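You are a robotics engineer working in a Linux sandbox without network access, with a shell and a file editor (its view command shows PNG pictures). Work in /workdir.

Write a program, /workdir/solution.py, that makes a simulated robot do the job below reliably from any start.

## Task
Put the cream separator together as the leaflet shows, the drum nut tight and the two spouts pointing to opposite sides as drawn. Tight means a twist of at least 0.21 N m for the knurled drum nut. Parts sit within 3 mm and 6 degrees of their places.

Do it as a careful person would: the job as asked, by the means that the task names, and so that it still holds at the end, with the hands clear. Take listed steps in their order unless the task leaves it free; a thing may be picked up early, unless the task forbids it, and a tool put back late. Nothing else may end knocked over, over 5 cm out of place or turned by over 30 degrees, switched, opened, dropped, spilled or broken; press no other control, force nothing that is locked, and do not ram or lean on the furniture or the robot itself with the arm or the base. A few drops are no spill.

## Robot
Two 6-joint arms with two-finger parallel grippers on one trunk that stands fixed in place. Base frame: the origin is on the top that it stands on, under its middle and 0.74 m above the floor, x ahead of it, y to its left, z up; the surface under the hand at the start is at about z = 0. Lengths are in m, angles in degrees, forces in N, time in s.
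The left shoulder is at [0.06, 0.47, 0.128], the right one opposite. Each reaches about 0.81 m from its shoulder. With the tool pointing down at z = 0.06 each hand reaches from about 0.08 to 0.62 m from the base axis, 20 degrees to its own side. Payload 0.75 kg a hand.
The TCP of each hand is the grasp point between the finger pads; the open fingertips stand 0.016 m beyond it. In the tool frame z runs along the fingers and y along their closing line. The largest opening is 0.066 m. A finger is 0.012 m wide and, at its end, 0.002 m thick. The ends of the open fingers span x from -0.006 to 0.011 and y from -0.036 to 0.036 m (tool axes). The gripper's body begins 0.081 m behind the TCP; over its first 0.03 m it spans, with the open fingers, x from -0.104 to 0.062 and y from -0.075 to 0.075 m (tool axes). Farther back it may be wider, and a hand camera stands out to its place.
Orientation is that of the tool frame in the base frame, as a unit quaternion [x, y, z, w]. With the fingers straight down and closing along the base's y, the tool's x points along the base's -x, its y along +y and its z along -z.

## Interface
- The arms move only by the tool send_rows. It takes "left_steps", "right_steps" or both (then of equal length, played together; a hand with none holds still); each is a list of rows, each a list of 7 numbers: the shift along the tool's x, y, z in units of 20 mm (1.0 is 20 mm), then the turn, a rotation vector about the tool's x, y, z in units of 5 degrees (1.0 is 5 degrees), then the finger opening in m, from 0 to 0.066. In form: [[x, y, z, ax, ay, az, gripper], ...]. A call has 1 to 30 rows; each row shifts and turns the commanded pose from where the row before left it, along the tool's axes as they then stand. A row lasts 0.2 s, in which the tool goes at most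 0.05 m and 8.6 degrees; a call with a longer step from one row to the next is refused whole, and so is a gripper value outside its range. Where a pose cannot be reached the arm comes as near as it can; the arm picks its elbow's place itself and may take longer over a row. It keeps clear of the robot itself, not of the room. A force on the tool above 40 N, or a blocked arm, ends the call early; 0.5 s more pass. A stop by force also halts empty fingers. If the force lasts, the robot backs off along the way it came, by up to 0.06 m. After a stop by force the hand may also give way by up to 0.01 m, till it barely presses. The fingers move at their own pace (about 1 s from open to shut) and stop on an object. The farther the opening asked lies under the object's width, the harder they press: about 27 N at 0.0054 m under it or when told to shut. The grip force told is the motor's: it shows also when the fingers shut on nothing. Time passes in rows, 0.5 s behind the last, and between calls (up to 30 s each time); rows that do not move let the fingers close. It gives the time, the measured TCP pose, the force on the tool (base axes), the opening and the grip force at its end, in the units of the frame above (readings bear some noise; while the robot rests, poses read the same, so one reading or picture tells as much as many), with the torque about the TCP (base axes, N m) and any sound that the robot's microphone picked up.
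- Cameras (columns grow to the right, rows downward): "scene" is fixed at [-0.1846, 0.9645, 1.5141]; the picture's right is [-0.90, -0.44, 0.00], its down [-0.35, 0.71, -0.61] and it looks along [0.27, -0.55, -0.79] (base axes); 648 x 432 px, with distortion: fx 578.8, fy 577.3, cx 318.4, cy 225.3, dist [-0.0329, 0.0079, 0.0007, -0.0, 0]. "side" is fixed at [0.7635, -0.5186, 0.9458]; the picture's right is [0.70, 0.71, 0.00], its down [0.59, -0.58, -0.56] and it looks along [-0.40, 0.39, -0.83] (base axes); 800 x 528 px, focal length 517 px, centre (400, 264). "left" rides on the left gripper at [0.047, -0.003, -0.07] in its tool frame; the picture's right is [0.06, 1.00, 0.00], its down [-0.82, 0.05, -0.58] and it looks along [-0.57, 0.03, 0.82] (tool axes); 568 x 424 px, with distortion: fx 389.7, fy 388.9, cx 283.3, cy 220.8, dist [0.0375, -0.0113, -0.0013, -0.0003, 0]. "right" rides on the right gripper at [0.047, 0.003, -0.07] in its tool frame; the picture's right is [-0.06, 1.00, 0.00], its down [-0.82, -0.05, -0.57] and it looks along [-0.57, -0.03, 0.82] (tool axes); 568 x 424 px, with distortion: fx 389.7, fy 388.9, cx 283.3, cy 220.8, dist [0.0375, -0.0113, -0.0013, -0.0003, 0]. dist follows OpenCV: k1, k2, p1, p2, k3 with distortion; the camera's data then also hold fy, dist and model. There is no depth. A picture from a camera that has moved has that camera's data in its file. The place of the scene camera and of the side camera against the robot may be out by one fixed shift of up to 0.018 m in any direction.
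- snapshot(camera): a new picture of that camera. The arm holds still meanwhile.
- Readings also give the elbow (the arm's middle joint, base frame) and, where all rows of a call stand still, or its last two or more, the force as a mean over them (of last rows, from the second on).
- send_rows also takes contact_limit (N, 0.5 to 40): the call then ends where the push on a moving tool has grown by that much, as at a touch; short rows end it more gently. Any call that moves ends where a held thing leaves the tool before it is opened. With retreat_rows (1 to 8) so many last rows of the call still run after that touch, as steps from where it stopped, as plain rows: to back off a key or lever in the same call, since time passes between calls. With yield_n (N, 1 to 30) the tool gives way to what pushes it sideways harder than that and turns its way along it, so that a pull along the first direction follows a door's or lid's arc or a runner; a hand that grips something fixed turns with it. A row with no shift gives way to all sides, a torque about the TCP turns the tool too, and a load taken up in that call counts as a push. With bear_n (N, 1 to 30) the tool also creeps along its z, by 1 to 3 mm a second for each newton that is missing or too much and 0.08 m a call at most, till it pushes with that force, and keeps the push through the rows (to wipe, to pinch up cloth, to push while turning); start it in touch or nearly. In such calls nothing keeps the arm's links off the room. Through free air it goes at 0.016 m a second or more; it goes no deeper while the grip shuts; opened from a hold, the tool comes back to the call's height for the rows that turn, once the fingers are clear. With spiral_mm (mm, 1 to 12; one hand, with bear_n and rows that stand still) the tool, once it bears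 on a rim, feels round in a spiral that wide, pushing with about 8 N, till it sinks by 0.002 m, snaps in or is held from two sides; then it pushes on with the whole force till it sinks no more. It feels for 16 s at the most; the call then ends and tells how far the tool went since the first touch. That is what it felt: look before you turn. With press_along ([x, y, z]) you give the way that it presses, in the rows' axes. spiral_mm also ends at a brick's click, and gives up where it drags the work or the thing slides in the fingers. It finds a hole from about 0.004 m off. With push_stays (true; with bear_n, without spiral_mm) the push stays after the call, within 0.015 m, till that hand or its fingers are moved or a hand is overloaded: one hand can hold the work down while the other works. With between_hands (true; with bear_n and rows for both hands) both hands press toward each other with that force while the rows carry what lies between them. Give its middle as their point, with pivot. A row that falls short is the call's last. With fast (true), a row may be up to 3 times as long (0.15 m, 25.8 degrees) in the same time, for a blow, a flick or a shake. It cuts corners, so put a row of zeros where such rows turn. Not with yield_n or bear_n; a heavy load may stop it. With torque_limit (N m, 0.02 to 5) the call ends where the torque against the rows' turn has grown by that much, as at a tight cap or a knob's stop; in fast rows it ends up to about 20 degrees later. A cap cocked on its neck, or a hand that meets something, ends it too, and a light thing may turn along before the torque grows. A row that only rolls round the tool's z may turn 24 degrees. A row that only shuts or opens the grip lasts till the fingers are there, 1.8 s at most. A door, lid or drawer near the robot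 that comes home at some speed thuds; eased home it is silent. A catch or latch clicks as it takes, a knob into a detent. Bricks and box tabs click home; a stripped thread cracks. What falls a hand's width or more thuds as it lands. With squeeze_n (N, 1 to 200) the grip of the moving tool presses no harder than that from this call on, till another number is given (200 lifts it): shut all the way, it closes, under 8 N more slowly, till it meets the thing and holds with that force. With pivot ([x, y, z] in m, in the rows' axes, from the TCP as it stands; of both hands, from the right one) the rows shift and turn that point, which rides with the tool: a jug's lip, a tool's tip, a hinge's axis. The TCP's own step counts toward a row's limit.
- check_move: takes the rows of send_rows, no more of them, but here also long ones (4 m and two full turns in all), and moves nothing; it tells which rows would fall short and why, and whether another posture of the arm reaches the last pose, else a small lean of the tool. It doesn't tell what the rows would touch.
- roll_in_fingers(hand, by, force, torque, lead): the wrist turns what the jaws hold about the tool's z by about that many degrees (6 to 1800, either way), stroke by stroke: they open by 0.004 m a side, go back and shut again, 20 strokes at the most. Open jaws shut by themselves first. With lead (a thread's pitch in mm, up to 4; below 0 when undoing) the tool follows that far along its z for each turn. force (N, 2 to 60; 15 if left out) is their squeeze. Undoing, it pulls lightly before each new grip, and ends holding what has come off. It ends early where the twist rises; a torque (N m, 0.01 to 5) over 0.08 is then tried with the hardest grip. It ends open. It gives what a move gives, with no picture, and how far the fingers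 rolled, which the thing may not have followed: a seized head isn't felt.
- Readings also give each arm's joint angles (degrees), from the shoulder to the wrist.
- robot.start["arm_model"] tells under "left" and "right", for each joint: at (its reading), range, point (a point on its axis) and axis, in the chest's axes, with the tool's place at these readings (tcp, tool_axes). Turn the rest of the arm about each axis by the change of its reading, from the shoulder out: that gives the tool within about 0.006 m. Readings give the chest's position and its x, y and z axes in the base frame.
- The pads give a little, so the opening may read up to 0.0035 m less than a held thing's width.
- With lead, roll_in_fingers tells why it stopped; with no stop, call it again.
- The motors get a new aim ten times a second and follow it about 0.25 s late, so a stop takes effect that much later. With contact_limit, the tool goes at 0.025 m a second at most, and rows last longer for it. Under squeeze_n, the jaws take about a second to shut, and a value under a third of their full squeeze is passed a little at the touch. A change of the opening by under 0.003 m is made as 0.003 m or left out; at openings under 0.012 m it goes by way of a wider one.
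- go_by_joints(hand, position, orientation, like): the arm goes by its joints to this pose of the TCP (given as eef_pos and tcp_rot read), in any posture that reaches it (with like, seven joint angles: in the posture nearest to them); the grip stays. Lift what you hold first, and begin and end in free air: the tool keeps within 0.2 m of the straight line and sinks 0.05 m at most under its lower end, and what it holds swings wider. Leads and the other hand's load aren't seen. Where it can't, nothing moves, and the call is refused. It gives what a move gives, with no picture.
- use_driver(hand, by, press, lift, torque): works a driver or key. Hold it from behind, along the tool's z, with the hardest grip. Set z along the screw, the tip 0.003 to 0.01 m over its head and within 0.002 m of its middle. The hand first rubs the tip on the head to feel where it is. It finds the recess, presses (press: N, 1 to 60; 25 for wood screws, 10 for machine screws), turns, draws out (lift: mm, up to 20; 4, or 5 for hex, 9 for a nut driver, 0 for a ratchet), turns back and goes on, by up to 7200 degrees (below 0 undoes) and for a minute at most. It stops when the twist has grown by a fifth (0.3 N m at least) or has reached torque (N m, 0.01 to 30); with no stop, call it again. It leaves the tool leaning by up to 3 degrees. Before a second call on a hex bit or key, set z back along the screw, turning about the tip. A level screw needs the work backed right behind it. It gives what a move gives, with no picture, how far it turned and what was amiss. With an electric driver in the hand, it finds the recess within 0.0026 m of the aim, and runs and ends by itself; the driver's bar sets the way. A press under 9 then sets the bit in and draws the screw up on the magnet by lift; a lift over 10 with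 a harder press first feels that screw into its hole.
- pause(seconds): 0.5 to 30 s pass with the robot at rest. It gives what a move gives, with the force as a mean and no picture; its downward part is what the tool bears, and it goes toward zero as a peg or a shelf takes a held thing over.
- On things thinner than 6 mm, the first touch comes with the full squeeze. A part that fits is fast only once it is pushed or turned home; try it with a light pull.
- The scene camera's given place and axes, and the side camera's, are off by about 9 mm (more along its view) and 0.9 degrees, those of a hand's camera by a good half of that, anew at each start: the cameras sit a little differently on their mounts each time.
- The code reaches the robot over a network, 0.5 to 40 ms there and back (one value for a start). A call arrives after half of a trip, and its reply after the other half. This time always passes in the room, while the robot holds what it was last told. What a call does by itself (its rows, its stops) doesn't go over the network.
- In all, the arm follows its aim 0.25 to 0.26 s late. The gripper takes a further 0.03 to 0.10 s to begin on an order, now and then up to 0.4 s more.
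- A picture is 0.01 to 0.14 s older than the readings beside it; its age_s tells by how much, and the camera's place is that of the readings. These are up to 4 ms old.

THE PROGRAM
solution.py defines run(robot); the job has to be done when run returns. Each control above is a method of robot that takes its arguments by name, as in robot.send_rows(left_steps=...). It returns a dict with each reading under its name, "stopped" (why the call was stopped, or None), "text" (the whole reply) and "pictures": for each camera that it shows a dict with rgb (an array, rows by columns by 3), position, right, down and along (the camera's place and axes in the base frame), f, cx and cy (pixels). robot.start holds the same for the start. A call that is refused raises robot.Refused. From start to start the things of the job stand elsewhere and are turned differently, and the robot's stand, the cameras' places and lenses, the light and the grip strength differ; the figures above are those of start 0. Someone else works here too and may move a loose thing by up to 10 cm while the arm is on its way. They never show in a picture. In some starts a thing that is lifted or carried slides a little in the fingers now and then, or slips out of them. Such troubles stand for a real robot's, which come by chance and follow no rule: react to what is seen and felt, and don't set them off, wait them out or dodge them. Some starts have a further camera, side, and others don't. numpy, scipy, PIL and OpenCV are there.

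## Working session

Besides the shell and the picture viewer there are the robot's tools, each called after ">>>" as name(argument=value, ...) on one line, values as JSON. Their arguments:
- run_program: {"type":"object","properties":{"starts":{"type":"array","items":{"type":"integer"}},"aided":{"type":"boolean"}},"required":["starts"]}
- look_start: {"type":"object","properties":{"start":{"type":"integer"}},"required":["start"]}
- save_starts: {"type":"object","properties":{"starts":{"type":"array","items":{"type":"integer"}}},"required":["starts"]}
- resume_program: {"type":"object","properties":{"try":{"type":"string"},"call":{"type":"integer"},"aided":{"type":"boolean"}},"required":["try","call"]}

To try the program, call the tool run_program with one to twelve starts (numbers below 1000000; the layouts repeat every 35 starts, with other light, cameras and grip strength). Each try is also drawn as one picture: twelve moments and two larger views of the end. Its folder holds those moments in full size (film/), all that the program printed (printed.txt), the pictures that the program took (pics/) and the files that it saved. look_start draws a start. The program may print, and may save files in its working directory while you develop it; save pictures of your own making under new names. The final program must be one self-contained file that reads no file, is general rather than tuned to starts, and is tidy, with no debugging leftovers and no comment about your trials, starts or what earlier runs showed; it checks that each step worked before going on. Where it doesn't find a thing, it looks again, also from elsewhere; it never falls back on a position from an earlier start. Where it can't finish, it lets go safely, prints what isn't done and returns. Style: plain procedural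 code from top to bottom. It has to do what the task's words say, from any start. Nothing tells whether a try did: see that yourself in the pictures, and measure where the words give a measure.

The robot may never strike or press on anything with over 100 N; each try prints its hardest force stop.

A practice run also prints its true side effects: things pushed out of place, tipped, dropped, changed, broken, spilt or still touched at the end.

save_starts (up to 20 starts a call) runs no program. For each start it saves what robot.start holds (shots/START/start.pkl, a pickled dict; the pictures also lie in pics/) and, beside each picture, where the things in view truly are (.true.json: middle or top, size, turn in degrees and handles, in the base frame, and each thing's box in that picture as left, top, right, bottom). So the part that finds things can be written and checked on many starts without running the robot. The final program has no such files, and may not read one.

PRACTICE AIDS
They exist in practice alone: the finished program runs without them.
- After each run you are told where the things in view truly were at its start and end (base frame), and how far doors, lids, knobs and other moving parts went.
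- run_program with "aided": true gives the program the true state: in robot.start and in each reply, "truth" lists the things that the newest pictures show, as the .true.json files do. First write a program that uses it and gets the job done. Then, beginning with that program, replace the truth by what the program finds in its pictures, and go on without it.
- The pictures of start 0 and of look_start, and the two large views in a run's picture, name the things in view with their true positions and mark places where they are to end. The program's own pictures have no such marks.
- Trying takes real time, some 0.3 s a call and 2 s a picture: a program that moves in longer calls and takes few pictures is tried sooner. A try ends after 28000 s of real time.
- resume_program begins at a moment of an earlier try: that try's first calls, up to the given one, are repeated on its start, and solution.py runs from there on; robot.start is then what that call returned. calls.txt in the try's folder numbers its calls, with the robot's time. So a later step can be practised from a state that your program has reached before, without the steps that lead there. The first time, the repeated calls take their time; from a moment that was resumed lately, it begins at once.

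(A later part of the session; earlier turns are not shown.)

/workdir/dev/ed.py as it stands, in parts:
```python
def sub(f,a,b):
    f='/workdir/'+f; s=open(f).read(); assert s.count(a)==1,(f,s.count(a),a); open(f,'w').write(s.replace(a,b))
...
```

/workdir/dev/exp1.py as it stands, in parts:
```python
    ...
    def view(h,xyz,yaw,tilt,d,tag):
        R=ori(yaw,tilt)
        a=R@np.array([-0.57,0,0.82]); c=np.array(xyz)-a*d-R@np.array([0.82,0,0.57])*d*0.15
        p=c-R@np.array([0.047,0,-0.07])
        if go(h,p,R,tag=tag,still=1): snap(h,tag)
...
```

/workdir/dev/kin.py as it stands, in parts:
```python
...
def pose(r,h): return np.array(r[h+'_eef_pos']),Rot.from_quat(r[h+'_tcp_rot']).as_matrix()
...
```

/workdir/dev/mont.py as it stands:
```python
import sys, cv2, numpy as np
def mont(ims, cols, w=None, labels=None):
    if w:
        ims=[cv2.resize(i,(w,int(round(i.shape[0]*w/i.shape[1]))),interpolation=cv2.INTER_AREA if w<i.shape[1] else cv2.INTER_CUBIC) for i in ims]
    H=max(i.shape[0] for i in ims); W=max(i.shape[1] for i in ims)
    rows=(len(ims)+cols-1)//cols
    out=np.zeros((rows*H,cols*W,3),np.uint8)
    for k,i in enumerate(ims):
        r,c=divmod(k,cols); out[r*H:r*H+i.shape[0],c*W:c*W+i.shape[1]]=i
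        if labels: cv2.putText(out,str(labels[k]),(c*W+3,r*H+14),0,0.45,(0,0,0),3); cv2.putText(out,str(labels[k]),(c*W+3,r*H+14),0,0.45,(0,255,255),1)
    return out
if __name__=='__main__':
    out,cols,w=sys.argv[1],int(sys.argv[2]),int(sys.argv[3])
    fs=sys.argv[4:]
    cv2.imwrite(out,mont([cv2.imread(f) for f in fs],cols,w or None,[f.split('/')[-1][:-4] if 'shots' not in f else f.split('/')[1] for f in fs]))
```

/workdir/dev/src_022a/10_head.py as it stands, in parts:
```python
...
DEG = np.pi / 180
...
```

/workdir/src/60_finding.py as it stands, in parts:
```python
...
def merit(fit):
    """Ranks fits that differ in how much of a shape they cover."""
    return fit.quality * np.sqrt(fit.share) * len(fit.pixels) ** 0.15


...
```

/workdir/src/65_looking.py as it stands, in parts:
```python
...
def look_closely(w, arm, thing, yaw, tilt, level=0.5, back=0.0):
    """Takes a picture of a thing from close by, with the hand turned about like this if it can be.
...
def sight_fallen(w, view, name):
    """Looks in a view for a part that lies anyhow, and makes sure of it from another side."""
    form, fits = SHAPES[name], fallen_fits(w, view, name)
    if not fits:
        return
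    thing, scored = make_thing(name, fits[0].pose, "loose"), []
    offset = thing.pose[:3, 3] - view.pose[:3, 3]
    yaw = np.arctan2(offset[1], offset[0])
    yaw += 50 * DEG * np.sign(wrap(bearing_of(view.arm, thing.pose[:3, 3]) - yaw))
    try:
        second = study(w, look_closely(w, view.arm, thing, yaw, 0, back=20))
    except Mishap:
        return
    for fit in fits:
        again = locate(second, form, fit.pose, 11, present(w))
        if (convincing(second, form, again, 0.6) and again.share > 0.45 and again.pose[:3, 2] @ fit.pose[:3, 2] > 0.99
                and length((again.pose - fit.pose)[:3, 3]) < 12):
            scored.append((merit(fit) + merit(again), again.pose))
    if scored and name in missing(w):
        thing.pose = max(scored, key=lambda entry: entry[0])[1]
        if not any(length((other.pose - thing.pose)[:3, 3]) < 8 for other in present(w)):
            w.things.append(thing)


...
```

```bash
cd /workdir; sed -n 381,700p src/70_handling.py; cat src/90_main.py
```

```text
    end, aim = step.drop or -1.5, holding_at(w, arm, step, step.entry + 3)
    presses = [dict(rows=5, bear_n=2)] + [dict(rows=2, bear_n=5, spiral_mm=3)] * step.feel
    for stop in [stop for stop in (*(step.entry - np.array([4.5, 11, 17.5])), 6) if stop > end + 2.5] + [end]:
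        way, enough = height_above(arm, step) - stop, max(stop, 0) + (3.5 if stop == step.drop else 2.3)
        if way > 1.5:
            lower(w, arm, aim, way)
            aim = raised(aim, -way)
        for options in presses:
            if height_above(arm, step) > enough:
                press_down(w, arm, **options)
                aim = frame(tool_pose(arm)[:3, 3], aim[:3, :3])
        if height_above(arm, step) > enough:
            return False
    if step.name in ("bottom", "tap"):
        measure_hold(w, arm, step, snapshot(w, arm))
    return height_above(arm, step) < max(step.drop, 0) + 4


def swing(w, arm, step, grip, height, start, end):
    """Turns the hand about the machine's axis from one angle to another, the way that the thread
    leads from this height."""
    angles = start + (end - start) * eased(int(abs(end - start) / (7.8 * DEG) + 2.2))
    path = [joints_for(arm, seat_of(w, step, w.plan.seat_yaw + angle,
                                    height + PITCH * (angle - start) / (360 * DEG)) @ grip) for angle in angles]
    if any(q is None for q in path):
        raise Mishap("a turn is out of reach")
    drive(w, arm, path, arm.opening > 0)


def turn_nut(w, arm, step, height, stages):
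    """One stroke on the nut, in so many stages. Gives the highest twist that is felt after one."""
    angles, twist = np.linspace(step.stroke / 2, -step.stroke / 2, stages + 1), 0.0
    set_fingers(w, arm, 0, step.squeeze)
    for start, end in zip(angles, angles[1:]):
        swing(w, arm, step, w.plan.grip, height + PITCH * (start - angles[0]) / (360 * DEG), start, end)
        twist = max(twist, (-arm.twist - WRIST_FRICTION) / np.cos(w.plan.tilt))
        if twist > 1.4 * TIGHT:
            break
    set_fingers(w, arm, step.opening)
    renew_aim(w, arm)
    swing(w, arm, step, w.plan.grip, height - 0.5, end, angles[0])
    return twist


def screw_down(w, arm, step, nut):
    """Turns the nut on, stroke by stroke, until it sits on the hood and is tight. The fingers
    slip over its knurl before they can harm the thread."""
    def around(height):
        return seat_of(w, step, w.plan.seat_yaw + step.stroke / 2, height) @ w.plan.grip

    heights, twists, arm.opening = [nut.pose[2, 3] - step.seat], [0.0], step.opening
    travel(w, arm, around(heights[0] + rise_of(step)))
    glide(w, arm, around(heights[0]), 5)
    while max(twists) < 1.4 * TIGHT and sum(twist > 1.05 * TIGHT for twist in twists) < 3:
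        settle(w, arm, around(heights[-1]), TIPS, 1.8, 1.5, 3)
        heights.append(measure_height(w, arm, step, nut, heights[-1]))
        if len(heights) > 9 and heights[-1] > heights[-9] - 1:
            w.placed = None if heights[-1] > step.drop else nut
            raise Mishap("the nut does not get tight")
        stuck = len(heights) > 5 and heights[-1] > heights[-5] - 0.6
        twists.append(turn_nut(w, arm, step, heights[-1], 14 if heights[-1] < 0.9 or stuck else 1))
    height = measure_height(w, arm, step, nut, heights[-1])
    glide(w, arm, around(height + rise_of(step) + CLEAR), 7)
    if height > 2.5:
        raise Mishap("the nut is tight before it is down")
    nut.pose, nut.state = seat_of(w, step, 0, height), "seated"


def measure_height(w, arm, step, thing, height):
    """How far the part between the open fingers is above its place."""
    view, thing.pose = snapshot(w, arm), seat_of(w, step, w.plan.seat_yaw, height)
    study(w, view)
    fit = locate(view, thing.shape, thing.pose, 3)
    if not convincing(view, thing.shape, fit, 0.45):
        if height > step.drop:
            forget(w, thing)
            w.placed = None
        raise Mishap(f"the {step.name} is not seen")
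    thing.pose = aligned(thing.pose, fit.pose)
    return fit.pose[2, 3] - step.seat


def let_go(w, arm, step):
    """Opens the fingers and lifts them off the part."""
    thing, pose = arm.held, tool_pose(arm)
    thing.pose, thing.state, arm.held = pose @ arm.hold, "loose", None
    set_fingers(w, arm, min(step.width + (9 if step.wall else 14), WIDE))
    rise(w, arm, pose, rise_of(step) + CLEAR, True)
    return thing


def extent(thing):
    """How far from its origin a thing, or the rack under it, may take up the table."""
    form = thing.shape
    return (form.radius + 66 * ("spout" in thing.name) + 30 * ("disc" in thing.name or thing.name == "peg")
            + form.height * np.sin(lean_of(thing.pose)))


def free_spots(w, thing):
    """Where a part can be stood, each with a cost: on a bare peg for a disc, else on the table."""
    if "disc" in thing.name:
        return [(0.0, peg.pose[:3, 3] + Z * thing.shape.rest) for peg in w.fixtures
                if peg.name == "peg" and not any(overlap(peg, other) for other in present(w, thing))]
    spots = CELLS[(CELLS[:, 0] < w.leaflet.pose[0, 3] - 130) & (length(CELLS - MIDDLE) < 330)] * [1, 1, 0]
    gaps = np.min([length((spots - other.pose[:3, 3])[:, :2]) - extent(other)
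                   for other in present(w, thing) + w.fixtures], axis=0) - extent(w.plan.thing)
    costs = (50 / np.maximum(gaps, 1)) ** 2 + (length(spots - MIDDLE) / 150) ** 2
    return [(costs[index], spots[index]) for index in np.argsort(costs)[:25] if gaps[index] > 8]


def put_down(w, arm):
    """Sets the held part down at a free spot: upright if the grip allows it, else as it lay, and a
    spout turned the way that it is to point."""
    step, ways = w.plan.step, []
    lying = frame(rotation=w.plan.thing.pose[:3, :3])
    for awkward, stance in ((0, frame()), (40, raised(lying, -lowest(arm.held.shape, lying)))):
        for cost, spot in free_spots(w, arm.held):
            for yaw in span(180, 20) * DEG:
                pose = frame(spot, turn(yaw * Z)) @ stance @ invert(arm.hold)
                askew = 0.0 if step.yaw is None else wrap(yaw - step.yaw) / (20 * DEG)
                ways.append((arm, awkward + cost + askew ** 2, [raised(pose, rise_of(step) + CLEAR), pose, pose]))
    spot = easiest(w, ways, step.width + 14)[1][-1] @ arm.hold
    hold_at(w, arm, step, raised(spot, 35))
    glide(w, arm, raised(spot @ invert(arm.hold), 3), 5)
    press_down(w, arm, rows=5, bear_n=2)
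    thing = let_go(w, arm, step)
    thing.pose, thing.turned = spot, step.yaw is not None


def look_at_seat(w, arm, step, thing, swing=0.0):
    """Measures a part that was let go on the machine. Gives a sighting if it is seen there."""
    form, others = thing.shape, present(w, thing)
    seat = thing.pose = seat_of(w, step, w.plan.seat_yaw)
    view = look_closely(w, arm, thing, w.plan.place_yaw + swing, min(w.plan.tilt, 20 * DEG))
    study(w, view, mate_of(w, step))
    fit, w.measured = locate(view, form, seat, 3, others), arm
    if not convincing(view, form, fit, 0.6):
        poses = [moved(seat, height * Z, (x * DEG, y * DEG, 0))
                 for x, y, height in grid(span(24, 6), span(24, 6), np.arange(0, step.entry + 8, 10))]
        fit = best_fit(view, form, fit, poses, sight_shifts(view, seat, 8, 6), others)
    if not convincing(view, form, fit, 0.45) or (step.name == "disc" and fit.pose[2, 3] < step.seat - 2.3):
        return None
    thing.pose = aligned(seat, fit.pose)
    return make_sighting(view, thing, fit)


def astray(w, step, thing):
    """By what angle a spout points beside where the leaflet wants it."""
    return wrap(yaw_of(thing.pose) - yaw_of(w.base.pose) - step.yaw)


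def in_place(w, step, thing):
    """Whether a part is on its seat."""
    miss = (thing.pose - seat_of(w, step, 0))[:3, 3]
    if step.name == "seal":
        return length(miss[:2]) < 1.1 and lean_of(thing.pose) < 2.5 * DEG
    return length(miss[:2]) < 3 and abs(miss[2]) < 2.5 and lean_of(thing.pose) < 4 * DEG


def easiest(w, ways, opening, *but):
    """Of these ways, each an arm, a cost and the poses that it passes, the arm and poses that suit
    best. The last pose is the one that touches a part."""
    best = (np.inf, None, None)
    for arm, cost, poses in ways:
        cost += strain(arm, poses)
        if cost < best[0]:
            best = min(best, (cost + crowding(w, arm, poses[:-1], [opening], *but), arm, poses), key=lambda way: way[0])
    if best[1] is None:
        raise Mishap("a part cannot be put right")
    return take_turn(w, best[1]), best[2]


def push_to_middle(w, step, thing):
    """Pushes the seal off the step that it rides on, with the slanted back of a finger."""
    x, y = (thing.pose - seat_of(w, step, 0))[:2, 3]
    outside, ways = 39 + np.hypot(x, y), []
    for tilt, side, askew in grid((35 * DEG, 42 * DEG, 49 * DEG), (-1, 1), span(30, 15) * DEG):
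        axes, yaw = pointing(0, tilt), np.arctan2(y, x) - side * 90 * DEG + askew
        poses = [seat_of(w, step, yaw) @ frame([0, side * radius, height] - axes @ (12.4, -side * 9.3, -2), axes)
                 for radius, height in ((outside, 24), (outside, 4), (27.5, 4))]
        ways += [(arm, (askew / (12 * DEG)) ** 2, poses) for arm in w.arms.values()]
    arm, (over, beside, inside) = easiest(w, ways, 0, thing)
    set_fingers(w, arm, 0, 10)
    travel(w, arm, over)
    glide(w, arm, beside, 6)
    glide(w, arm, inside, 3, False)
    glide(w, arm, beside, 6, False)
    glide(w, arm, over, 6)
    park(w, arm)


def point_spout(w, step, thing):
    """Looks along a spout's channel and, while it points astray, leads it round between the fingers."""
    for _ in range(6):
        before, ways = thing.pose.copy(), []
        for tilt, askew in grid(np.arange(35, 66, 10) * DEG, span(20, 20) * DEG):
            axes = pointing(np.pi + askew, tilt)
            poses = [before @ frame([97, 0, thing.shape.box[0, 2] + 2] - axes @ (TIPS + back * Z), axes)
                     for back in (110, 45, 0, 0)]
            ways += [(arm, (askew / (12 * DEG)) ** 2, poses) for arm in w.arms.values()]
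        arm, (far, near, astride, _) = easiest(w, ways, WIDE, thing)
        arm.opening = WIDE
        travel(w, arm, far)
        read_yaw(w, thing, study(w, snapshot(w, arm)))
        if abs(astray(w, step, thing)) < 2.5 * DEG:
            return
        found, spin = wrap(yaw_of(thing.pose) - yaw_of(before)), -np.clip(astray(w, step, thing), -15 * DEG, 15 * DEG)
        if abs(found) < 15 * DEG and arm is w.working:
            travel(w, arm, turned_about(near, before[:3, 3], found * Z))
            glide(w, arm, turned_about(astride, before[:3, 3], found * Z), 6)
            set_fingers(w, arm, 21 if abs(astride[:3, 1] @ before[:3, 0]) < 0.1 else 27, 10)
            glide(w, arm, turned_about(astride, before[:3, 3], (found + spin) * Z), 2, False)
            set_fingers(w, arm, WIDE)
            glide(w, arm, turned_about(near, before[:3, 3], (found + spin) * Z), 8)
            thing.pose = moved(thing.pose, spin=spin * Z)
    raise Mishap(f"the {step.name} points astray")


def check_seat(w, step, thing):
    """Looks at a part that was let go, from another side too if it seems out of its place."""
    for swing in np.array([0, 0, 0, 0, 0] if step.name == "seal" else [0, 40]) * DEG:
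        sighting = look_at_seat(w, w.working, step, thing, swing)
        view = w.views[-1]
        if sighting and step.yaw is not None:
            read_yaw(w, thing, view)
        if sighting and in_place(w, step, thing):
            thing.pose, thing.state = frame(thing.pose[:3, 3], turn(yaw_of(thing.pose) * Z)), "seated"
            view.sightings.append(sighting)
            calibrate(w)
            if step.yaw is not None and abs(astray(w, step, thing)) > 3.5 * DEG:
                point_spout(w, step, thing)
            return
        if sighting and step.name == "seal":
            push_to_middle(w, step, thing)
    thing.turned, w.placed = step.yaw is not None, None
    if not sighting:
        forget(w, thing)
    raise Mishap(f"the {step.name} does not sit in its place")


def back_off(w):
    """After a mishap, lifts the working hand clear, with its part if it still has one. A part that
    has slipped out over the machine is looked for in its place first."""
    arm, step = w.working, w.plan.step
    if arm.held and not gripping(arm, step):
        arm.held.pose = tool_pose(arm) @ arm.hold
        if over_machine(w, arm) and not w.plan.aside:
            w.placed = arm.held
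        else:
            forget(w, arm.held)
            arm.held = None
    if arm.held and arm.held is w.placed:
        let_go(w, arm, step)
    elif arm.held:
        lift(w, arm, step, 10)
    elif arm.opening < WIDE:
        set_fingers(w, arm, max(arm.opening, step.opening))
        rise(w, arm, tool_pose(arm), rise_of(step))


def fetch(w, step):
    """Gets a part for this step into a hand. One that has not gone in at three tries is taken anew."""
    for _ in range(4):
        if not w.working.held:
            pick_up(w, next_plan(w, step))
        if not w.plan.aside and w.plan.tries < 3:
            return w.working
        put_down(w, w.working)
    raise Mishap(f"the {step.name} cannot be taken the right way")


def set_in(w, step):
    """Fetches a part and lets it go in its place, the nut at the start of its thread."""
    arm = fetch(w, step)
    w.plan.tries += 1
    bring(w, arm, step)
    if not put_in(w, arm, step):
        raise Mishap(f"the {step.name} does not go in")
    w.placed = arm.held
    if step.name == "nut":
        swing(w, arm, step, invert(arm.hold), height_above(arm, step) - 0.5, 0, -step.stroke / 2)
    let_go(w, arm, step)


def do_step(w, step):
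    """Puts a part in its place and checks that it sits there."""
    if not w.placed:
        set_in(w, step)
    if step.name == "nut":
        screw_down(w, w.working, step, w.placed)
    else:
        check_seat(w, step, w.placed)
    w.stack.append(w.placed)
    w.placed = None
    forget_pictures(w)


# ---------------------------------------------------------------------------------------------
# The job

def wake(robot):
    fixtures = [make_thing("pole", frame())] + [make_thing("arm foot", frame(place * [1, 1, 0]))
                                                for place in SHOULDER.values()]
    w = Record(robot=robot, arms={hand: make_arm(hand) for hand in HANDS}, working=None, things=[], views=[],
               fixtures=fixtures, floor=100.0, base=None, leaflet=None, last_seen={}, stack=[], plan=None,
               placed=None, measured=None)
    take_reading(w, robot.start)
    for hand, arm in w.arms.items():
        arm.command = read_pose(robot.start, hand)
        find_mount(arm, robot.start["pictures"][hand])
    return w


def persist(w, action, step):
    """Does something for a step of the leaflet, beginning anew after each mishap."""
    for attempt in range(10):
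        try:
            if attempt and w.plan:
                back_off(w)
            return action(w, step)
        except Mishap as mishap:
            reason = str(mishap)
    raise Mishap(reason)


def check_spout(w, step):
    point_spout(w, step, next(thing for thing in w.stack if thing.name == step.name))


def clear_hands(w):
    """Sets down what a hand still holds and takes the hands aside."""
    arm = w.working
    for action in (lambda: w.plan and back_off(w), lambda: arm.held and put_down(w, arm), lambda: park(w, arm)):
        try:
            action()
        except Mishap as mishap:
            print(f"The {arm.hand} hand may not be clear: {mishap}.")


def run(robot):
    w = wake(robot)
    try:
        survey(w)
        for step in STEPS[len(w.stack):]:
            persist(w, do_step, step)
        for step in STEPS[:]:
            if step.yaw is not None:
                persist(w, check_spout, step)
        print("The cream separator is put together.")
    except Mishap as mishap:
        undone = dict.fromkeys(step.name for step in STEPS[len(w.stack):]) or ["the way the spouts point"]
        print(f"Stopped, since {mishap}. Not done: {', '.join(undone)}.")
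    if w.working:
        clear_hands(w)
```

```bash
cd /workdir; cat dev/e3.py; echo ------; cat dev/e5.py; echo ------; cat dev/harness.py; echo ------; cat dev/nt.sh; cat dev/ed.py
```

```text
def persist(w, action, step):
    for attempt in range(_CFG.get('tries', 5)):
        try:
            if attempt and w.plan:
                _save(w, 'mishap'); back_off(w)
            return action(w, step)
        except Mishap as mishap:
            reason = str(mishap)
            if 'not found' in reason: break
    _save(w, 'giveup')
    raise Mishap(reason)
_search = search
def search(w, found, unseen, limit): _search(w, found, unseen, limit if not w.floor == 0 else min(limit, _CFG.get('views', 8)))
------
# deliberate drops, to practise the recovery
_rng = np.random.default_rng(int(''.join(c for c in __import__('os').getcwd().split('start')[-1] if c.isdigit()) or 0))
mate_of = lambda w, step: w.base
hover_height = lambda w, step: max({'bottom': 80, 'seal': 167, 'distributor': 167, 'disc': 167, 'top disc': 167, 'hood': 167, 'nut': 167, 'skim spout': 168, 'cream spout': 168, 'chamber': 178, 'float': 190, 'bowl': 209, 'tap': 231}[step.name] - step.seat, step.entry) + 22
_search = search
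def search(w, found, unseen, limit): _search(w, found, unseen, limit if not w.floor == 0 else min(limit, 4))
def experiment(robot):
    w = wake(robot); survey(w); import time; t0 = time.time()
    for k in _CFG['drop']:
        if time.time() - t0 > _CFG.get('wall', 1800): break
        step = STEPS[k]; _stepped(w, step); stage = 0
        for attempt in range(4):
            try:
                if attempt: _save(w, 'mishap'); back_off(w)
                arm = fetch(w, step)
                if stage == 0:
                    if arm.lost: renew_aim(w, arm)
                    path = clear_way(w, arm, true_joints(arm), joints_for(arm, holding_at(w, arm, step, hover_height(w, step))))
                    n = int(_rng.integers(2, max(4, len(path) * 0.7))); opening = arm.width + 5
                    send = w.robot.send_rows
                    def once(**k):
                        key = arm.hand + '_steps'; rows = k[key][:n + 2]; rows[n][6] = rows[n + 1][6] = min(opening, 66) / 1000
                        del w.robot.send_rows; r = dict(send(**{key: rows})); r['stopped'] = 'DROPPED'; return r
                    w.robot.send_rows = once; stage = 1
                    try: drive(w, arm, path)
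                    except Mishap: pass
                    _note('FALLEN drop', step.name, 'row', n, 'of', len(path), (tool_pose(arm) @ arm.hold)[:3, 3].round())
                    arm.held.pose = tool_pose(arm) @ arm.hold; forget(w, arm.held); arm.held = None; arm.opening = step.opening
                    raise Mishap('dropped')
                hold_at(w, arm, step, seat_of(w, step, w.plan.seat_yaw, hover_height(w, step)))
                _note('FALLEN recovered', step.name, w.plan.thing.state, w.plan.thing.pose[:3, 3].round()); put_down(w, arm)
                t = w.things[-1]; ok = measure_anew(w, look_closely(w, arm, t, bearing_of(arm, t.pose[:3, 3]), 0), t); _note('FALLEN stands', ok, _pose(t.pose))
                if ok and lean_of(t.pose) < 4 * DEG: t.state, t.hits, t.pose = 'standing', 1.5, frame([*t.pose[:2, 3], t.shape.rest if 'disc' in t.name else 0], turn(yaw_of(t.pose) * Z))
                if 'disc' in t.name: w.fixtures = [f for f in w.fixtures if not overlap(f, t)]
                if t.name == 'seal': t.state = 'loose'
                break
            except Mishap as m:
                if 'not found' in str(m) or 'out of reach' in str(m): break
        if w.working.held: break
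        _save(w, f'drop{k}'); forget_pictures(w)
------


# ===== practice harness (not part of the final program) =====
import pickle as _pickle, time as _time, traceback as _tb, os as _os, json as _json
np.set_printoptions(precision=2, suppress=True, linewidth=220)
_CFG = globals().get('_CFG', {})
_CFG.update(_CFG.get('per', {}).get(int(''.join(c for c in _os.environ.get('LAY', _os.getcwd().split('start')[-1]) if c.isdigit()) or -1), {}))
class _Stop(BaseException): pass
class _Logged:
    def __init__(s, robot, n=0):
        s._r = robot; s.start = robot.start; s.Refused = robot.Refused; s.n = n; s.t = robot.start.get('t', 0)
        s.log = [dict(n=n, name='start', args={}, r=s._strip(robot.start))]; s.last = robot.start
    def _strip(s, r):
        r = dict(r); r['pictures'] = {k: {a: b for a, b in v.items() if a != 'rgb'} for k, v in (r.get('pictures') or {}).items()}; return r
    def __getattr__(s, name):
        f = getattr(s._r, name)
        def call(**k):
            s.n += 1
            try: r = f(**k)
            except Exception as e:
                s.log.append(dict(n=s.n, name=name, args=k, r=None, err=str(e))); _note('REFUSED', name, str(e)[:200]); raise
            s.t = r.get('t', s.t); s.log.append(dict(n=s.n, name=name, args=k, r=s._strip(r)))
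            if 't' in r: s.last = r
            head = r.get('text', '').split('t: ')[0].strip()
            if r.get('stopped') or (head and name != 'snapshot'): _note('  reply', name, (head or r['stopped'])[:300])
            for line in r.get('text', '').split('\n'):
                if 'sound' in line.lower(): _note('  SOUND', line[:200])
            return r
        return call
    def save(s): _pickle.dump(s.log, open('log.pkl', 'wb'))
_R = None; _W = None
def _note(*a):
    open('notes.txt', 'a').write(f'{_R.n if _R else 0} {_R.t if _R else 0:.0f} ' + ' '.join(str(round(float(x), 2)) if isinstance(x, (float, np.floating)) else str(x) for x in a) + '\n')
def _wrap(name, after=None, before=None):
    if name not in globals(): return
    f = globals()[name]
    def g(*a, **k):
        b = before(*a, **k) if before else None
        r = f(*a, **k)
        if after: after(r, b, *a, **k)
        return r
    globals()[name] = g
def _pose(p): return f'{p[:3, 3]} lean {np.array([p[0, 2], p[1, 2]]) / DEG}'
def _overlay(w, view, extra=()):
    im = view.rgb[:, :, ::-1].copy()
    items = [(s.thing.shape, view.pose @ s.pose, f'{s.thing.name} {s.trust:.1f}', (0, 255, 0), s.thing) for s in view.sightings] + list(extra)
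    for form, pose, label, col, th in items:
        px = project(view, visible_edges(view, form, pose, present(w, th) if th is not None else ())[0])
        for u in (px + .5).astype(int): im[u[1], u[0]] = col
        if len(px): u = tuple(px.mean(0).astype(int).tolist()); cv2.putText(im, label, (u[0] - 30, u[1]), 0, .4, (0, 0, 0), 3); cv2.putText(im, label, (u[0] - 30, u[1]), 0, .4, (0, 255, 255), 1)
    _os.makedirs('ov', exist_ok=True); cv2.imwrite(f'ov/{view.n:04d}.jpg', im, [1, 88])
def _snap(view, b, w, arm):
    view.n, view.width = _R.n, arm.width; _os.makedirs('vw', exist_ok=True); cv2.imwrite(f'vw/{view.n:04d}.png', view.rgb[:, :, ::-1]); _overlay(w, view)
def _study(r, b, w, view, *a):
    _note('  view', view.n, view.arm.hand, 'play', view.play / DEG, ' '.join(f'{s.thing.name}:{s.trust:.2f}' + ('' if s.thing.state != 'seated' else str(((view.pose @ s.pose) - s.thing.pose)[:3, 3].round(1))) for s in view.sightings), 'missed', [t.name for t in present(w) if t.misses])
    _overlay(w, view)
def _held(ok, b, w, arm, step, view):
    if not ok: _note('  held NOT SEEN', view.arm.hand); return
    fit = _FIT; view.held = (step.name, invert(view.pose) @ arm.held.pose)
    _note('  held', view.arm.hand, 'q %.2f share %.2f' % (fit.quality, fit.share), 'change', (arm.hold - b)[:3, 3], turn_between(b, arm.hold) / DEG, 'fit-hold', (view.pose @ _SIGHT.pose - arm.held.pose)[:3, 3], 'lean', arm.held.pose[:2, 2] / DEG, 'w', arm.width)
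    _overlay(w, view, [(arm.held.shape, arm.held.pose, 'held', (255, 0, 255), arm.held)])
def _settle(r, b, w, arm, pose, point, *a):
    _note('  settle', _R.n - b[0], 'first', b[1], 'end', carry(tool_pose(arm), point) - carry(pose, point), turn_between(pose, tool_pose(arm)) / DEG)
def _plan(p, b, w, step, thing, options):
    _note('PLAN', step.name, thing.state, thing.pose[:3, 3].round(), 'lean', round(lean_of(thing.pose) / DEG), p and (p.arm.hand, 'ASIDE' * p.aside, 'tilt', round(p.tilt / DEG), 'place', round(p.place_yaw / DEG), 'cost', round(float(p.cost), 1)), 'cpu', _time.process_time() - b)
def _save(w, tag):
    d = Record(**{**vars(w), 'robot': None}); keep = [(v, dict(vars(v))) for v in w.views]; forget_pictures(w)
    _os.makedirs('ck', exist_ok=True); _pickle.dump((_R.n, d), open(f'ck/{_R.n:04d}_{tag}.pkl'.replace(' ', ''), 'wb'))
    for v, k in keep: vars(v).update(k)
    _note('CHECKPOINT', tag, 'cpu', round(_time.process_time()), _time.strftime('%H:%M:%S'), 'MB', __import__('resource').getrusage(0).ru_maxrss // 1024); _R.save()
    if tag == _CFG.get('stop'): raise _Stop
def _surveyed(r, b, w):
    _note('SURVEY', len(w.views), 'missing', missing(w), '|'.join(f'{t.name} {t.pose[:2, 3].round()} h{t.hits:.1f}' + (f' yaw {yaw_of(t.pose) / DEG:.0f}' if t.turned else '') for t in present(w)), 'leaflet', w.fixtures[-1].pose[:2, 3].round(), round(np.arctan2(-w.fixtures[-1].pose[0, 1], w.fixtures[-1].pose[1, 1]) / DEG))
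    _save(w, 'survey')
def _seat(s, b, w, arm, step, thing, *a):
    _note('SEAT', step.name, bool(s) and round(_FIT.quality, 2), step.seat, _pose(moved(thing.pose, -w.base.pose[:3, 3])), 'mate', (mate_of(w, step).pose - w.base.pose)[:2, 3]); _overlay(w, w.views[-1], [(thing.shape, thing.pose, '', (255, 0, 255), thing)])
_wrap('snapshot', _snap); _wrap('study', _study); _wrap('survey', _surveyed); _wrap('look_at_seat', _seat); _wrap('push_to_middle', lambda *a: _note('  pushed'))
def _made(s, b, view, thing, fit):
    global _FIT, _SIGHT
    if thing.state in ('held', 'loose'): _FIT, _SIGHT = fit, s
_wrap('make_sighting', _made)
_wrap('turn_nut', lambda r, b, w, arm, step, h, n: _note('  NUT', h, n, 'twist', r))
_wrap('point_spout', lambda r, b, w, step, t: _note('  POINTED', step.name, yaw_of(t.pose) / DEG))
_wrap('clear_way', lambda r, b, *a: _time.process_time() - b > 1.5 and _note('  slow way', len(r), _time.process_time() - b), lambda *a: _time.process_time())
_wrap('put_down', lambda r, b, w, arm: _note('  PUT DOWN', w.things[-1].name, w.things[-1].pose[:3, 3].round()))
_wrap('fallen_fits', lambda r, b, w, v, name: _note('  FALLEN?', name, v.n, len(r), *[f'{f.pose[:3, 3].round()} {f.pose[:3, 2]} q{f.quality:.2f}' for f in r[:1]], 'cpu', _time.process_time() - b), lambda *a: _time.process_time())
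def _fallen(r, b, w, v, name):
    t = w.things[-1]
    if len(w.things) > b and t.state == 'loose': _note('  FALLEN', name, _pose(t.pose), 'axis', t.pose[:3, 2], 'low', lowest(t.shape, t.pose)); _overlay(w, w.views[-1], [(t.shape, t.pose, 'fallen', (255, 0, 255), t)])
_wrap('sight_fallen', _fallen, lambda w, *a: len(w.things))
_wrap('measure_hold', _held, lambda w, arm, *a: arm.hold.copy())
_wrap('find_yaw', lambda r, b, w, thing, views: _note('  yaw', thing.name, r, b / DEG, '->', yaw_of(thing.pose) / DEG), lambda w, thing, views: yaw_of(thing.pose))
_wrap('press_down', lambda r, b, w, arm, **k: _state(arm, _STEP, f'press {k}') if arm.held and not w.plan.aside else _note('  state press', carry(tool_pose(arm), TIPS)))
def _stepped(w, step, *a):
    global _STEP; _STEP = step
_wrap('settle', _settle, lambda w, arm, pose, point, *a: (_R.n, carry(tool_pose(arm), point) - carry(pose, point)))
_wrap('cheapest_plan', _plan, lambda *a: _time.process_time())
_wrap('set_fingers', lambda r, b, w, arm, *a: _note('  fingers', a, 'width', arm.width, 'force', _R.last[arm.hand + '_grip_force']))
def _state(arm, step, tag):
    p = tool_pose(arm) @ arm.hold
    _note('  state', tag, (p - seat_of(_W, step, 0))[:3, 3], 'yaw', yaw_of(p) / DEG, 'lean', p[:2, 2] / DEG, 'F', _R.last[arm.hand + '_force'], 'M', _R.last[arm.hand + '_moment'], 'w', arm.width)
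_wrap('lower', lambda r, b, w, arm, start, way: _state(arm, _STEP, f'lower {way:.1f}'))
_wrap('pick_up', lambda r, b, w, step: _save(w, f'hold{len(w.stack)}'))
_wrap('do_step', lambda r, b, w, *a: _save(w, f'done{len(w.stack)}'), _stepped)
_wrap('bring', lambda r, b, w, *a: _save(w, f'entry{len(w.stack)}'))
def _swung(r, b, w, arm, step, grip, height, start, end):
    want = seat_of(w, step, w.plan.seat_yaw + end, height + PITCH * (end - start) / (360 * DEG)) @ grip
    _note('  swing', round(start / DEG), round(end / DEG), r, 'twist', arm.twist, 'F', _R.last[arm.hand + '_force'], 'M', _R.last[arm.hand + '_moment'], 'w', arm.width, 'lag', turn_between(want, tool_pose(arm)) / DEG, (tool_pose(arm) - want)[:3, 3])
_wrap('swing', _swung)
_wrap('measure_height', lambda r, b, w, arm, step, thing, h: (_note('  height', h, '->', r, _pose(moved(thing.pose, -w.base.pose[:3, 3]))), _overlay(w, w.views[-1], [(thing.shape, thing.pose, '', (255, 0, 255), thing)])))
_mishap_init = lambda s, *a: (_note('MISHAP', *a), Exception.__init__(s, *a))[1]
Mishap.__init__ = _mishap_init
def _load(robot):
    n, w = _pickle.load(open(_CFG['resume'], 'rb')); w.robot = robot; robot.n = n
    for t in w.things + w.fixtures: t.shape = SHAPES[t.name]
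    vars(w).setdefault('last_seen', {}); vars(w).setdefault('leaflet', [t for t in w.fixtures if t.name == 'leaflet'][0]); vars(w).setdefault('placed', None)
    for h, a in w.arms.items():
        for k, v in vars(make_arm(h)).items(): vars(a).setdefault(k, v)
    return w
if 'only' in _CFG:
    class _Steps(list):
        def __getitem__(s, k): return [list(s)[i] for i in _CFG['only']][k] if isinstance(k, slice) else list(s)[k]
    STEPS = _Steps(STEPS)
def _woke(w, *a):
    global _W; _W = w
if _CFG.get('resume'): wake = _load; survey = lambda w: None
_wrap('wake', _woke)
_run = run
def run(robot):
    global _R
    _R = robot = _Logged(robot)
    try: globals().get('experiment', _run)(robot)
    except _Stop: pass
    except Exception: print(_tb.format_exc()[-700:]); _note(_tb.format_exc())
    finally:
        if _W is not None: _CFG['stop'] = None; _save(_W, 'end')
        print('calls', robot.n, 't', robot.t, 'cpu', round(_time.process_time()), 'steps', _W and len(_W.stack))
------
#!/bin/bash
# usage: nt.sh run [from-call] [to-call]
awk -v a=${2:-0} -v b=${3:-99999} '$1>=a && $1<=b' /workdir/runs/$1/notes.txt | grep -E 'PLAN|SEAT|held|state|MISHAP|reply|pushed|PUT|NUT|POINTED|slow|FALLEN|yaw|SOUND|REFUSED|Error' | grep -v SURVEY | sed -E 's/\{.rows.: [0-9], //; s/ cpu .*//; s/ +/ /g; s/\[ /[/g; s/ \]/]/g; s/([0-9]\.[0-9])[0-9] /\1 /g; s/([0-9]\.[0-9])[0-9]\]/\1]/g; /swing/!s/ M \[.*//' | cut -c1-${W:-170}
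def sub(f,a,b):
    f='/workdir/'+f; s=open(f).read(); assert s.count(a)==1,(f,s.count(a),a); open(f,'w').write(s.replace(a,b))
def redo(f,name,text):
    import re
    f='/workdir/'+f; s=open(f).read(); m=re.search(r'^def '+name+r'\(.*?(?=^\S|\Z)',s[:],re.S|re.M)
    a=s.index('def '+name+'(') if s.startswith('def '+name+'(') else s.index('\ndef '+name+'(')+1
    m=re.search(r'\n\n\n(?=\S)',s[a:]); b=a+m.start() if m else len(s.rstrip('\n'))
    open(f,'w').write(s[:a]+text.strip('\n')+s[b:] if text.strip() else s[:a-3]+s[b:])
```

```bash
cd /workdir; cat dev/fake.py; cat dev/logs.py; cat dev/t9.py; df -h . | tail -1; du -sh runs
```

```text
"""Offline stand-in for the robot (own renderer, no physics), for testing the program's logic."""
import sys, os, pickle, shutil, json
sys.path.insert(0, '/workdir/dev')
import glob
os.environ['LAY'] = sys.argv[1]
_CFG = eval(os.environ.get('CFG', 'dict()'))
exec(''.join(open(f).read() for f in sorted(glob.glob('/workdir/src/*.py'))) + (open(os.environ['EXTRA']).read() if 'EXTRA' in os.environ else '') + open('/workdir/dev/harness.py').read())
COL = dict(red=(150, 35, 35), white=(225, 225, 225), black=(40, 40, 42), yellow=(200, 165, 40), blue=(50, 110, 190), orange=(235, 115, 35))
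def quads(form):
    Q = []; a = np.linspace(0, 2 * np.pi, 41); c = np.c_[np.cos(a), np.sin(a), 0 * a]
    P = form.profile
    for p0, p1 in zip(P, P[1:]):
        L = np.linspace(p0, p1, int(length(p1 - p0) / 12) + 2)
        for (r0, z0), (r1, z1) in zip(L, L[1:]):
            A, B = c * r0 + z0 * Z, c * r1 + z1 * Z; Q.append(np.stack([A[:-1], A[1:], B[1:], B[:-1]], 1))
    return np.concatenate(Q)
def boxq(lo, hi):
    g = grid(*zip(lo, hi)); return g[[[0, 1, 3, 2], [4, 6, 7, 5], [0, 4, 5, 1], [2, 3, 7, 6], [0, 2, 6, 4], [1, 5, 7, 3]]]
class Fake:
    class Refused(Exception): pass
    def __init__(s, lay, seed=0):
        s.rng = np.random.default_rng(seed); s.t = 0; s.tight = 0; s.held_rows = 0; s.drops = eval(os.environ.get('DROPS', '{}')); s.things = []; s.arms = {}; s.seated = []; s.worst = (99, None)
        for n, x, y, yaw in lay['things']:
            t = make_thing(n, frame([x, y, SHAPES[n].rest], turn(yaw * DEG * Z))); t.q = quads(t.shape); s.things.append(t)
            if 'spout' in n:
                e = np.array(MARKS[n], float); t.q = np.concatenate([t.q, [[e[0][0], e[0][1], e[1][1], e[1][0]], [e[3][0], e[3][1], e[2][1], e[2][0]], [e[2][0], e[2][1], e[0][1], e[0][0]] - 7 * Z]])
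            if n == 'seal':
                k = make_thing('seal stand', t.pose @ frame([0, 0, -16])); k.q = np.concatenate([boxq((-36, -40, 0), (36, 40, 6))]); k.low = True; s.things.append(k)
        x, y, yaw = lay['leaflet']; t = make_thing('leaflet', frame([x, y, 0], turn(yaw * DEG * Z) @ LEAFLET_LEAN))
        t.q = np.array([[(0, a, b), (0, a, b + 29), (0, a + 42, b + 29), (0, a + 42, b)] for a in range(-210, 210, 42) for b in range(0, 290, 29)], float); s.things.append(t)
        s.base = s.things[[t.name for t in s.things].index('base')]
        S = pickle.load(open('/workdir/shots/0/start.pkl', 'rb'))
        for h in HANDS:
            a = make_arm(h); a.read = read_joints(S, h); a.command = chain(h, a.read)[0]; a.offsets = s.rng.normal(0, 1.8, 6) * DEG
            a.pic = {k: v for k, v in S['pictures'][h].items() if k != 'rgb'}; a.told_mount = invert(a.command) @ make_view(S['pictures'][h]).told
            a.mount = moved(a.told_mount, s.rng.normal(0, 3, 3), s.rng.normal(0, .2, 3) * DEG); a.trail = s.rng.normal(0, .08, 6) * DEG * np.ones((2, 1)); s.arms[h] = a
        s.start = s.reply(); s.start['pictures'] = {h: s.picture(h) for h in HANDS}
    def picture(s, h):
        a = s.arms[h]; told = chain(h, a.read)[0] @ a.told_mount; p = dict(a.pic, position=told[:3, 3] / 1000, right=told[:3, 0], down=told[:3, 1], along=told[:3, 2], rgb=np.zeros((424, 568, 3), np.uint8))
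        v = make_view(p); v.pose = tool_pose(a) @ a.mount; eye = v.pose[:3, 3]; im = np.full((424 * 3, 568 * 3, 3), 128, np.uint8); Q = []; C = []; D = []
        for t in s.things:
            q = carry(t.pose, t.q); n = unit(np.cross(q[:, 2] - q[:, 0], q[:, 3] - q[:, 1])); ok = (local(v.pose, q)[..., 2].min(1) > 15) & ((n * (eye - q[:, 0])).sum(1) > 0)
            Q.append(q[ok]); C.append(np.outer(.7 + .28 * n[ok] @ unit(np.array([.3, .2, 1])), COL[t.shape.colour])); D.append(length(q[ok].mean(1) - eye) + 200 * hasattr(t, 'low'))
        Q, C, D = map(np.concatenate, (Q, C, D)); px = project(v, Q); ok = (px.max(1) > 0).all(1) & (px.min(1) < v.size).all(1) & (np.abs(px).max((1, 2)) < 1500)
        px = (((px + .5) * 3 - .5) * 16).round().astype(np.int32)
        for i in np.flatnonzero(ok)[np.argsort(-D[ok])]: cv2.fillConvexPoly(im, px[i], C[i].tolist(), 8, 4)
        v.pose = a.mount; c = finger_corners(a.width)
        for side in (1, -1): cv2.fillPoly(im, [(((project(v, np.vstack([c[0] + [[0, 60, -40], [3, 60, -14], [3, 6.3, -14]], c, c[-1] + [[-9, 2.5, -24], [0, 60, -24]]]) * [1, side, 1]) + .5) * 3 - .5) * 16).round().astype(np.int32)], (30, 30, 30), 8, 4)
        im = cv2.GaussianBlur(cv2.resize(im, (568, 424), interpolation=cv2.INTER_AREA), (0, 0), .6)
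        p['rgb'] = np.clip(im + s.rng.normal(0, 1.5, im.shape), 0, 255).astype(np.uint8); return p
    def reply(s, stopped=None):
        r = dict(t=round(s.t, 1), stopped=stopped, text='', pictures={})
        for h, a in s.arms.items():
            p = chain(h, a.read)[0]; j = a.read / DEG * JOINT_SIGNS[h]
            r.update({h + '_eef_pos': p[:3, 3] / 1000, h + '_tcp_rot': Rotation.from_matrix(p[:3, :3]).as_quat(), h + '_force': [0, 0, 0], h + '_moment': [0, 0, .5 * s.tight], h + '_gripper_width': a.width / 1000, h + '_grip_force': 0, h + '_joint angles': np.r_[j[:2], 0, j[2:]]})
        return r
    def snapshot(s, camera): return dict(pictures={camera: s.picture(camera) if camera != 'scene' else pickle.load(open(f'/workdir/shots/{sys.argv[1]}/start.pkl', 'rb'))['pictures']['scene']})
    def follow(s, a):
        aim = unchain(a.hand, a.command); assert aim is not None and (aim > JOINT_RANGE[0]).all() and (aim < JOINT_RANGE[1]).all(), ('unreachable aim', aim)
        back, forth = trailing(a, aim); q = np.clip(a.read, aim - forth, aim - back); a.read = q + (q != a.read) * s.rng.normal(0, .04, 6) * DEG
        if a.held: a.held.pose = tool_pose(a) @ a.hold
        W = Record(things=[t for t in s.things if t.name != 'seal stand'], fixtures=[], floor=-5, arms={h: Record(held=None) for h in HANDS})
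        near = [t for t in s.things if length(t.pose[:2, 3] - carry(tool_pose(a), TIPS)[:2]) < t.shape.radius + 3]
        g = room(W, a, [true_joints(a)], load_points(a) if not s.base in near else hand_points(a.width, False), *[t for t in near if t.state == 'standing' or a.held is None])[0]
        if g < s.worst[0]: s.worst = (round(float(g), 1), _R.n)
    def go_by_joints(s, hand, position, orientation, like=None):
        a = s.arms[hand]; a.command = frame(1000 * np.array(position), Rotation.from_quat(orientation).as_matrix()); s.follow(a); s.t += 1; return s.reply()
    def step_of(s, t): return [k for k in STEPS if k.name == t.name][sum(u.name == t.name for u in s.seated if u is not t) if t.name == 'disc' else 0]
    def send_rows(s, left_steps=None, right_steps=None, **k):
        a = s.arms['left' if left_steps else 'right']; rows = left_steps or right_steps; assert len(rows) <= 30; s.t += .5
        for i, r in enumerate(rows):
            assert length(np.array(r[:3])) <= 2.5 and length(np.array(r[3:6])) <= 1.72; old = a.read
            a.command = a.command @ frame(np.array(r[:3]) * 20, turn(np.array(r[3:6]) * 5 * DEG)); s.follow(a); s.t += .2 + (len(rows) == 1)
            want = r[6] * 1000; tips = carry(tool_pose(a), TIPS)
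            if a.held and a.held.name == 'nut' and want > a.width and length((a.held.pose - s.base.pose)[:2, 3]) < 5:
                t = a.held; a.held = None; t.pose = frame([*s.base.pose[:2, 3], max(154.4, min(t.pose[2, 3], 163) - 1.2)]); s.tight = t.pose[2, 3] < 154.5; t.state = 'seated'
            if a.held and want > a.width:
                t = a.held; a.held = None; t.state = 'standing'; off = length((t.pose - s.base.pose)[:2, 3])
                if off < 5: t.pose = frame([*s.base.pose[:2, 3], s.step_of(t).seat], turn(yaw_of(t.pose) * Z)); t.state = 'seated'; s.seated += [t] * (not any(t is u for u in s.seated))
                else: print('put down', t.name, t.pose[:3, 3], lean_of(t.pose) / DEG); t.pose = frame([*t.pose[:2, 3], 20.7 * ('disc' in t.name)], turn(yaw_of(t.pose) * Z))
            if not a.held and want == 0:
                for t in s.things:
                    if any(k.name == t.name for k in STEPS):
                        st = s.step_of(t); p = local(t.pose, tips)
                        if abs(length(p[:2]) - st.wall) < 6 and abs(p[2] - st.tips) < 7 and (not a.held or t.pose[2, 3] > a.held.pose[2, 3]): a.held, a.hold, a.width = t, invert(tool_pose(a)) @ t.pose, st.width - 1
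            if a.held and a.held.name in s.drops and s.held_rows >= 10:
                t, a.held, a.width = a.held, None, 0; lean = s.drops.pop(t.name) * DEG; way = s.rng.uniform(0, 7); t.state = 'standing'
                for _ in range(999):
                    at = t.pose[:3, 3] * [1, 1, 0] + s.rng.normal(0, 60, 3) * [1, 1, 0]
                    if all(length((at - u.pose[:3, 3])[:2]) > u.shape.radius + t.shape.radius + t.shape.height * np.sin(lean) + 5 for u in s.things if u is not t) and 140 < at[0] < 500: break
                p = frame(at, turn(lean * np.array([np.cos(way), np.sin(way), 0]))); t.pose = raised(p, -lowest(t.shape, p)); _note('FAKE DROP', t.name, t.pose[:3, 3], t.pose[:3, 2]); return s.reply('the held thing left the tool')
            s.held_rows = s.held_rows + 1 if a.held else 0
            if not a.held: a.width = want
            elif length((a.held.pose - s.base.pose)[:2, 3]) < 5 and a.held.pose[2, 3] < s.step_of(a.held).seat - .3:
                d = s.step_of(a.held).seat - a.held.pose[2, 3]; a.read = unchain(a.hand, raised(chain(a.hand, a.read)[0], d)); a.held.pose = tool_pose(a) @ a.hold
                if 'contact_limit' in k:
                    a.command[2, 3] = chain(a.hand, a.read)[0][2, 3]; return s.reply(f"stopped in row {i + 1}: the force on the tool changed by as much as was asked; the commanded pose now lies on the row's line")
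        return s.reply()
if __name__ == '__main__':
    LAY = json.load(open('/workdir/dev/layouts.json'))
    for k in sys.argv[1:]:
        d = f'/tmp/fake{k}'; shutil.rmtree(d, ignore_errors=True); os.makedirs(d); os.chdir(d); f = Fake(LAY[k], int(k)); run(f); print(k, 'closest', f.worst)
import sys; sys.path.insert(0,'/workdir'); sys.path.insert(0,'/workdir/dev')
import glob,pickle
exec(''.join(open(f).read() for f in sorted(glob.glob('/workdir/src/*.py'))))
np.set_printoptions(precision=2,suppress=True,linewidth=220)
def trace(f):
    L=pickle.load(open(f+'/log.pkl','rb')); cmd={}; out=[]
    for l in L:
        a=l['args']
        if l['r'] is None: continue
        if l['name']=='go_by_joints':
            h=a['hand']; cmd[h]=frame(np.array(a['position'])*1000,Rotation.from_quat(a['orientation']).as_matrix()); out.append(dict(n=l['n'],h=h,aims=[unchain(h,cmd[h])],q=read_joints(l['r'],h),r=l['r'],args=a))
        if l['name']=='send_rows':
            for h in HANDS:
                if h+'_steps' in a:
                    aims=[]
                    for r in a[h+'_steps']:
                        cmd[h]=cmd.get(h,read_pose(L[0]['r'],h))@frame(np.array(r[:3])*20,turn(np.array(r[3:6])*5*DEG)); aims.append(unchain(h,cmd[h]))
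                    out.append(dict(n=l['n'],h=h,aims=aims,q=read_joints(l['r'],h),r=l['r'],args=a))
    return out
import json,os,time
from mont import mont
def picture(f):
    j=json.load(open(f[:-4]+'.json')); j['rgb']=cv2.imread(f)[:,:,::-1].copy(); return j
def draw(view,fits=(),scale=1,mask=True):
    im=cv2.resize(view.rgb[:,:,::-1],None,fx=scale,fy=scale,interpolation=cv2.INTER_CUBIC)
    if mask:
        cs,_=cv2.findContours(view.covered,cv2.RETR_LIST,cv2.CHAIN_APPROX_NONE); cv2.polylines(im,[(c*scale).astype(np.int32) for c in cs],True,(255,0,255))
    for f in fits:
        px,label=f[0],f[1]; col=f[2] if len(f)>2 else (0,255,0)
        for p in px:
            u=((p+.5)*scale).astype(int)
            if 0<=u[0]<im.shape[1] and 0<=u[1]<im.shape[0]: im[u[1],u[0]]=col
        if len(px) and label: u=tuple((px.mean(0)*scale).astype(int).tolist()); cv2.putText(im,label,(u[0]-30,u[1]),0,.45,(0,0,0),3); cv2.putText(im,label,(u[0]-30,u[1]),0,.45,(0,255,255),1)
    return im
def load(f):
    n,w=pickle.load(open(f,'rb'))
    for t in w.things + w.fixtures: t.shape = SHAPES[t.name]
    vars(w).setdefault('last_seen', {}); vars(w).setdefault('leaflet', [t for t in w.fixtures if t.name == 'leaflet'][0])
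    return w
def revive(v,*runs):
    f=[f for f in (f'/workdir/runs/{run}/vw/{v.n:04d}.png' for run in runs) if os.path.exists(f)][0]
    v.rgb=cv2.imread(f)[:,:,::-1].copy(); v.light=v.directions=v.colours=None
    v.covered=finger_cover(v,Record(mount=v.arm.mount,width=getattr(v,'width',66))); return v
def zoom(view,items,scale=3,box=None):
    im=cv2.resize(view.rgb[:,:,::-1],None,fx=scale,fy=scale,interpolation=cv2.INTER_CUBIC)
    im=(255*(im/255.)**0.7).astype(np.uint8)
    for px,col in items:
        for p in px: cv2.circle(im,tuple((((p+.5)*scale-.5)*16).round().astype(int).tolist()),20,col,-1,cv2.LINE_AA,4)
    if box is None:
        a=np.vstack([px for px,_ in items]); box=np.r_[np.maximum(a.min(0)-25,0),a.max(0)+25]
    b=(np.array(box)*scale).astype(int); return im[b[1]:b[3],b[0]:b[2]]
import sys; sys.path.insert(0,'/workdir/dev')
from logs import *
run,ck=sys.argv[1],sys.argv[2]; w=load(glob.glob(f'/workdir/runs/{run}/ck/*{ck}.pkl')[-1]); ims=[]
for spec in sys.argv[3:]:
    n,name=spec.split(':'); v=revive([v for v in w.views if v.n==int(n)][0],run); t=time.time()
    if os.environ.get('HIDE'):
        for th in present(w):
            if th.name==name and th.state=='standing': th.state='gone'
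    v.sightings=[s for s in v.sightings if s.thing.name!=name or s.thing.state!='gone' or name=='disc']
    fits=fallen_fits(w,v,name); print(spec,round(time.time()-t,1),len(fits))
    for f in [f for i,f in enumerate(fits) if all(length(f.pose[:3,3]-g.pose[:3,3])>3 for g in fits[:i])][:4]: print('   ',f.pose[:3,3].round(),f.pose[:3,2],'q %.2f s %.2f m %.2f low %.0f'%(f.quality,f.share,merit(f),lowest(SHAPES[name],f.pose)))
    ims.append(draw(v,[(f.pixels,'%.2f'%f.quality,(0,255,0) if i==0 else (0,0,255)) for i,f in list(enumerate(fits[:4]))[::-1]]))
while len(ims)%3: ims.append(ims[0]*0)
cv2.imwrite('/workdir/dev/v/a.png',np.vstack([np.hstack(ims[i:i+3]) for i in range(0,len(ims),3)]))
/dev/vda        252G  4.5G   77G   6% /
1.8G	runs
```

```bash
cd /workdir; python - <<'E'
import sys; sys.path.insert(0,'dev')
from ed import *
sub('src/65_looking.py',"look_closely(w, view.arm, thing, yaw, 0, back=20))","look_closely(w, view.arm, thing, yaw, 24 * DEG, back=20))")
sub('src/65_looking.py',"scored.append((merit(fit) + merit(again), again.pose))","scored.append((merit(fit) + merit(again) + 0.05 * again.pose[2, 2], again.pose))")
E
(DROPS="{'disc':0}" EXTRA=/workdir/dev/e3.py CFG="dict(only=[0,2,3])" timeout 500 python dev/fake.py 13 | tail -3; grep -E 'FAKE|FALLEN|MISHAP|PUT|PLAN' /tmp/fake13/notes.txt | cut -c1-200) 2>&1
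```

```text
The cream separator is put together.
calls 169 t 265.6 cpu 50 steps 3
13 closest (2.8, 139)
72 106 PLAN bottom standing [ 142. -116.    0.] lean 0 ('right', '', 'tilt', 14, 'place', 49, 'cost', 0.9) cpu 0.05
95 146 PLAN distributor standing [126.  75.   0.] lean 0 ('right', '', 'tilt', 14, 'place', 49, 'cost', 3.9) cpu 0.26
115 176 PLAN disc standing [365. 175.  21.] lean 0 ('left', '', 'tilt', 35, 'place', -57, 'cost', 6.1) cpu 0.22
127 196 FAKE DROP disc [372.97 150.47   0.  ] [0. 0. 1.]
127 197 MISHAP the held thing left the tool
132 204   FALLEN? disc 132 3 [374. 149.  -1.] [-0.  0.  1.] q0.91 cpu 8.67
134 207   FALLEN disc [373.83 148.92  -0.22] lean [-0.04 -0.03] axis [-0. -0.  1.] low -0.24
134 207 PLAN disc loose [374. 149.  -0.] lean 0 ('left', 'ASIDE', 'tilt', -21, 'place', 0, 'cost', 5.4) cpu 1.05
149 232   PUT DOWN disc [365. 175.  21.]
149 232 PLAN disc loose [365. 175.  21.] lean 0 ('left', '', 'tilt', 35, 'place', -57, 'cost', 6.3) cpu 0.29
```

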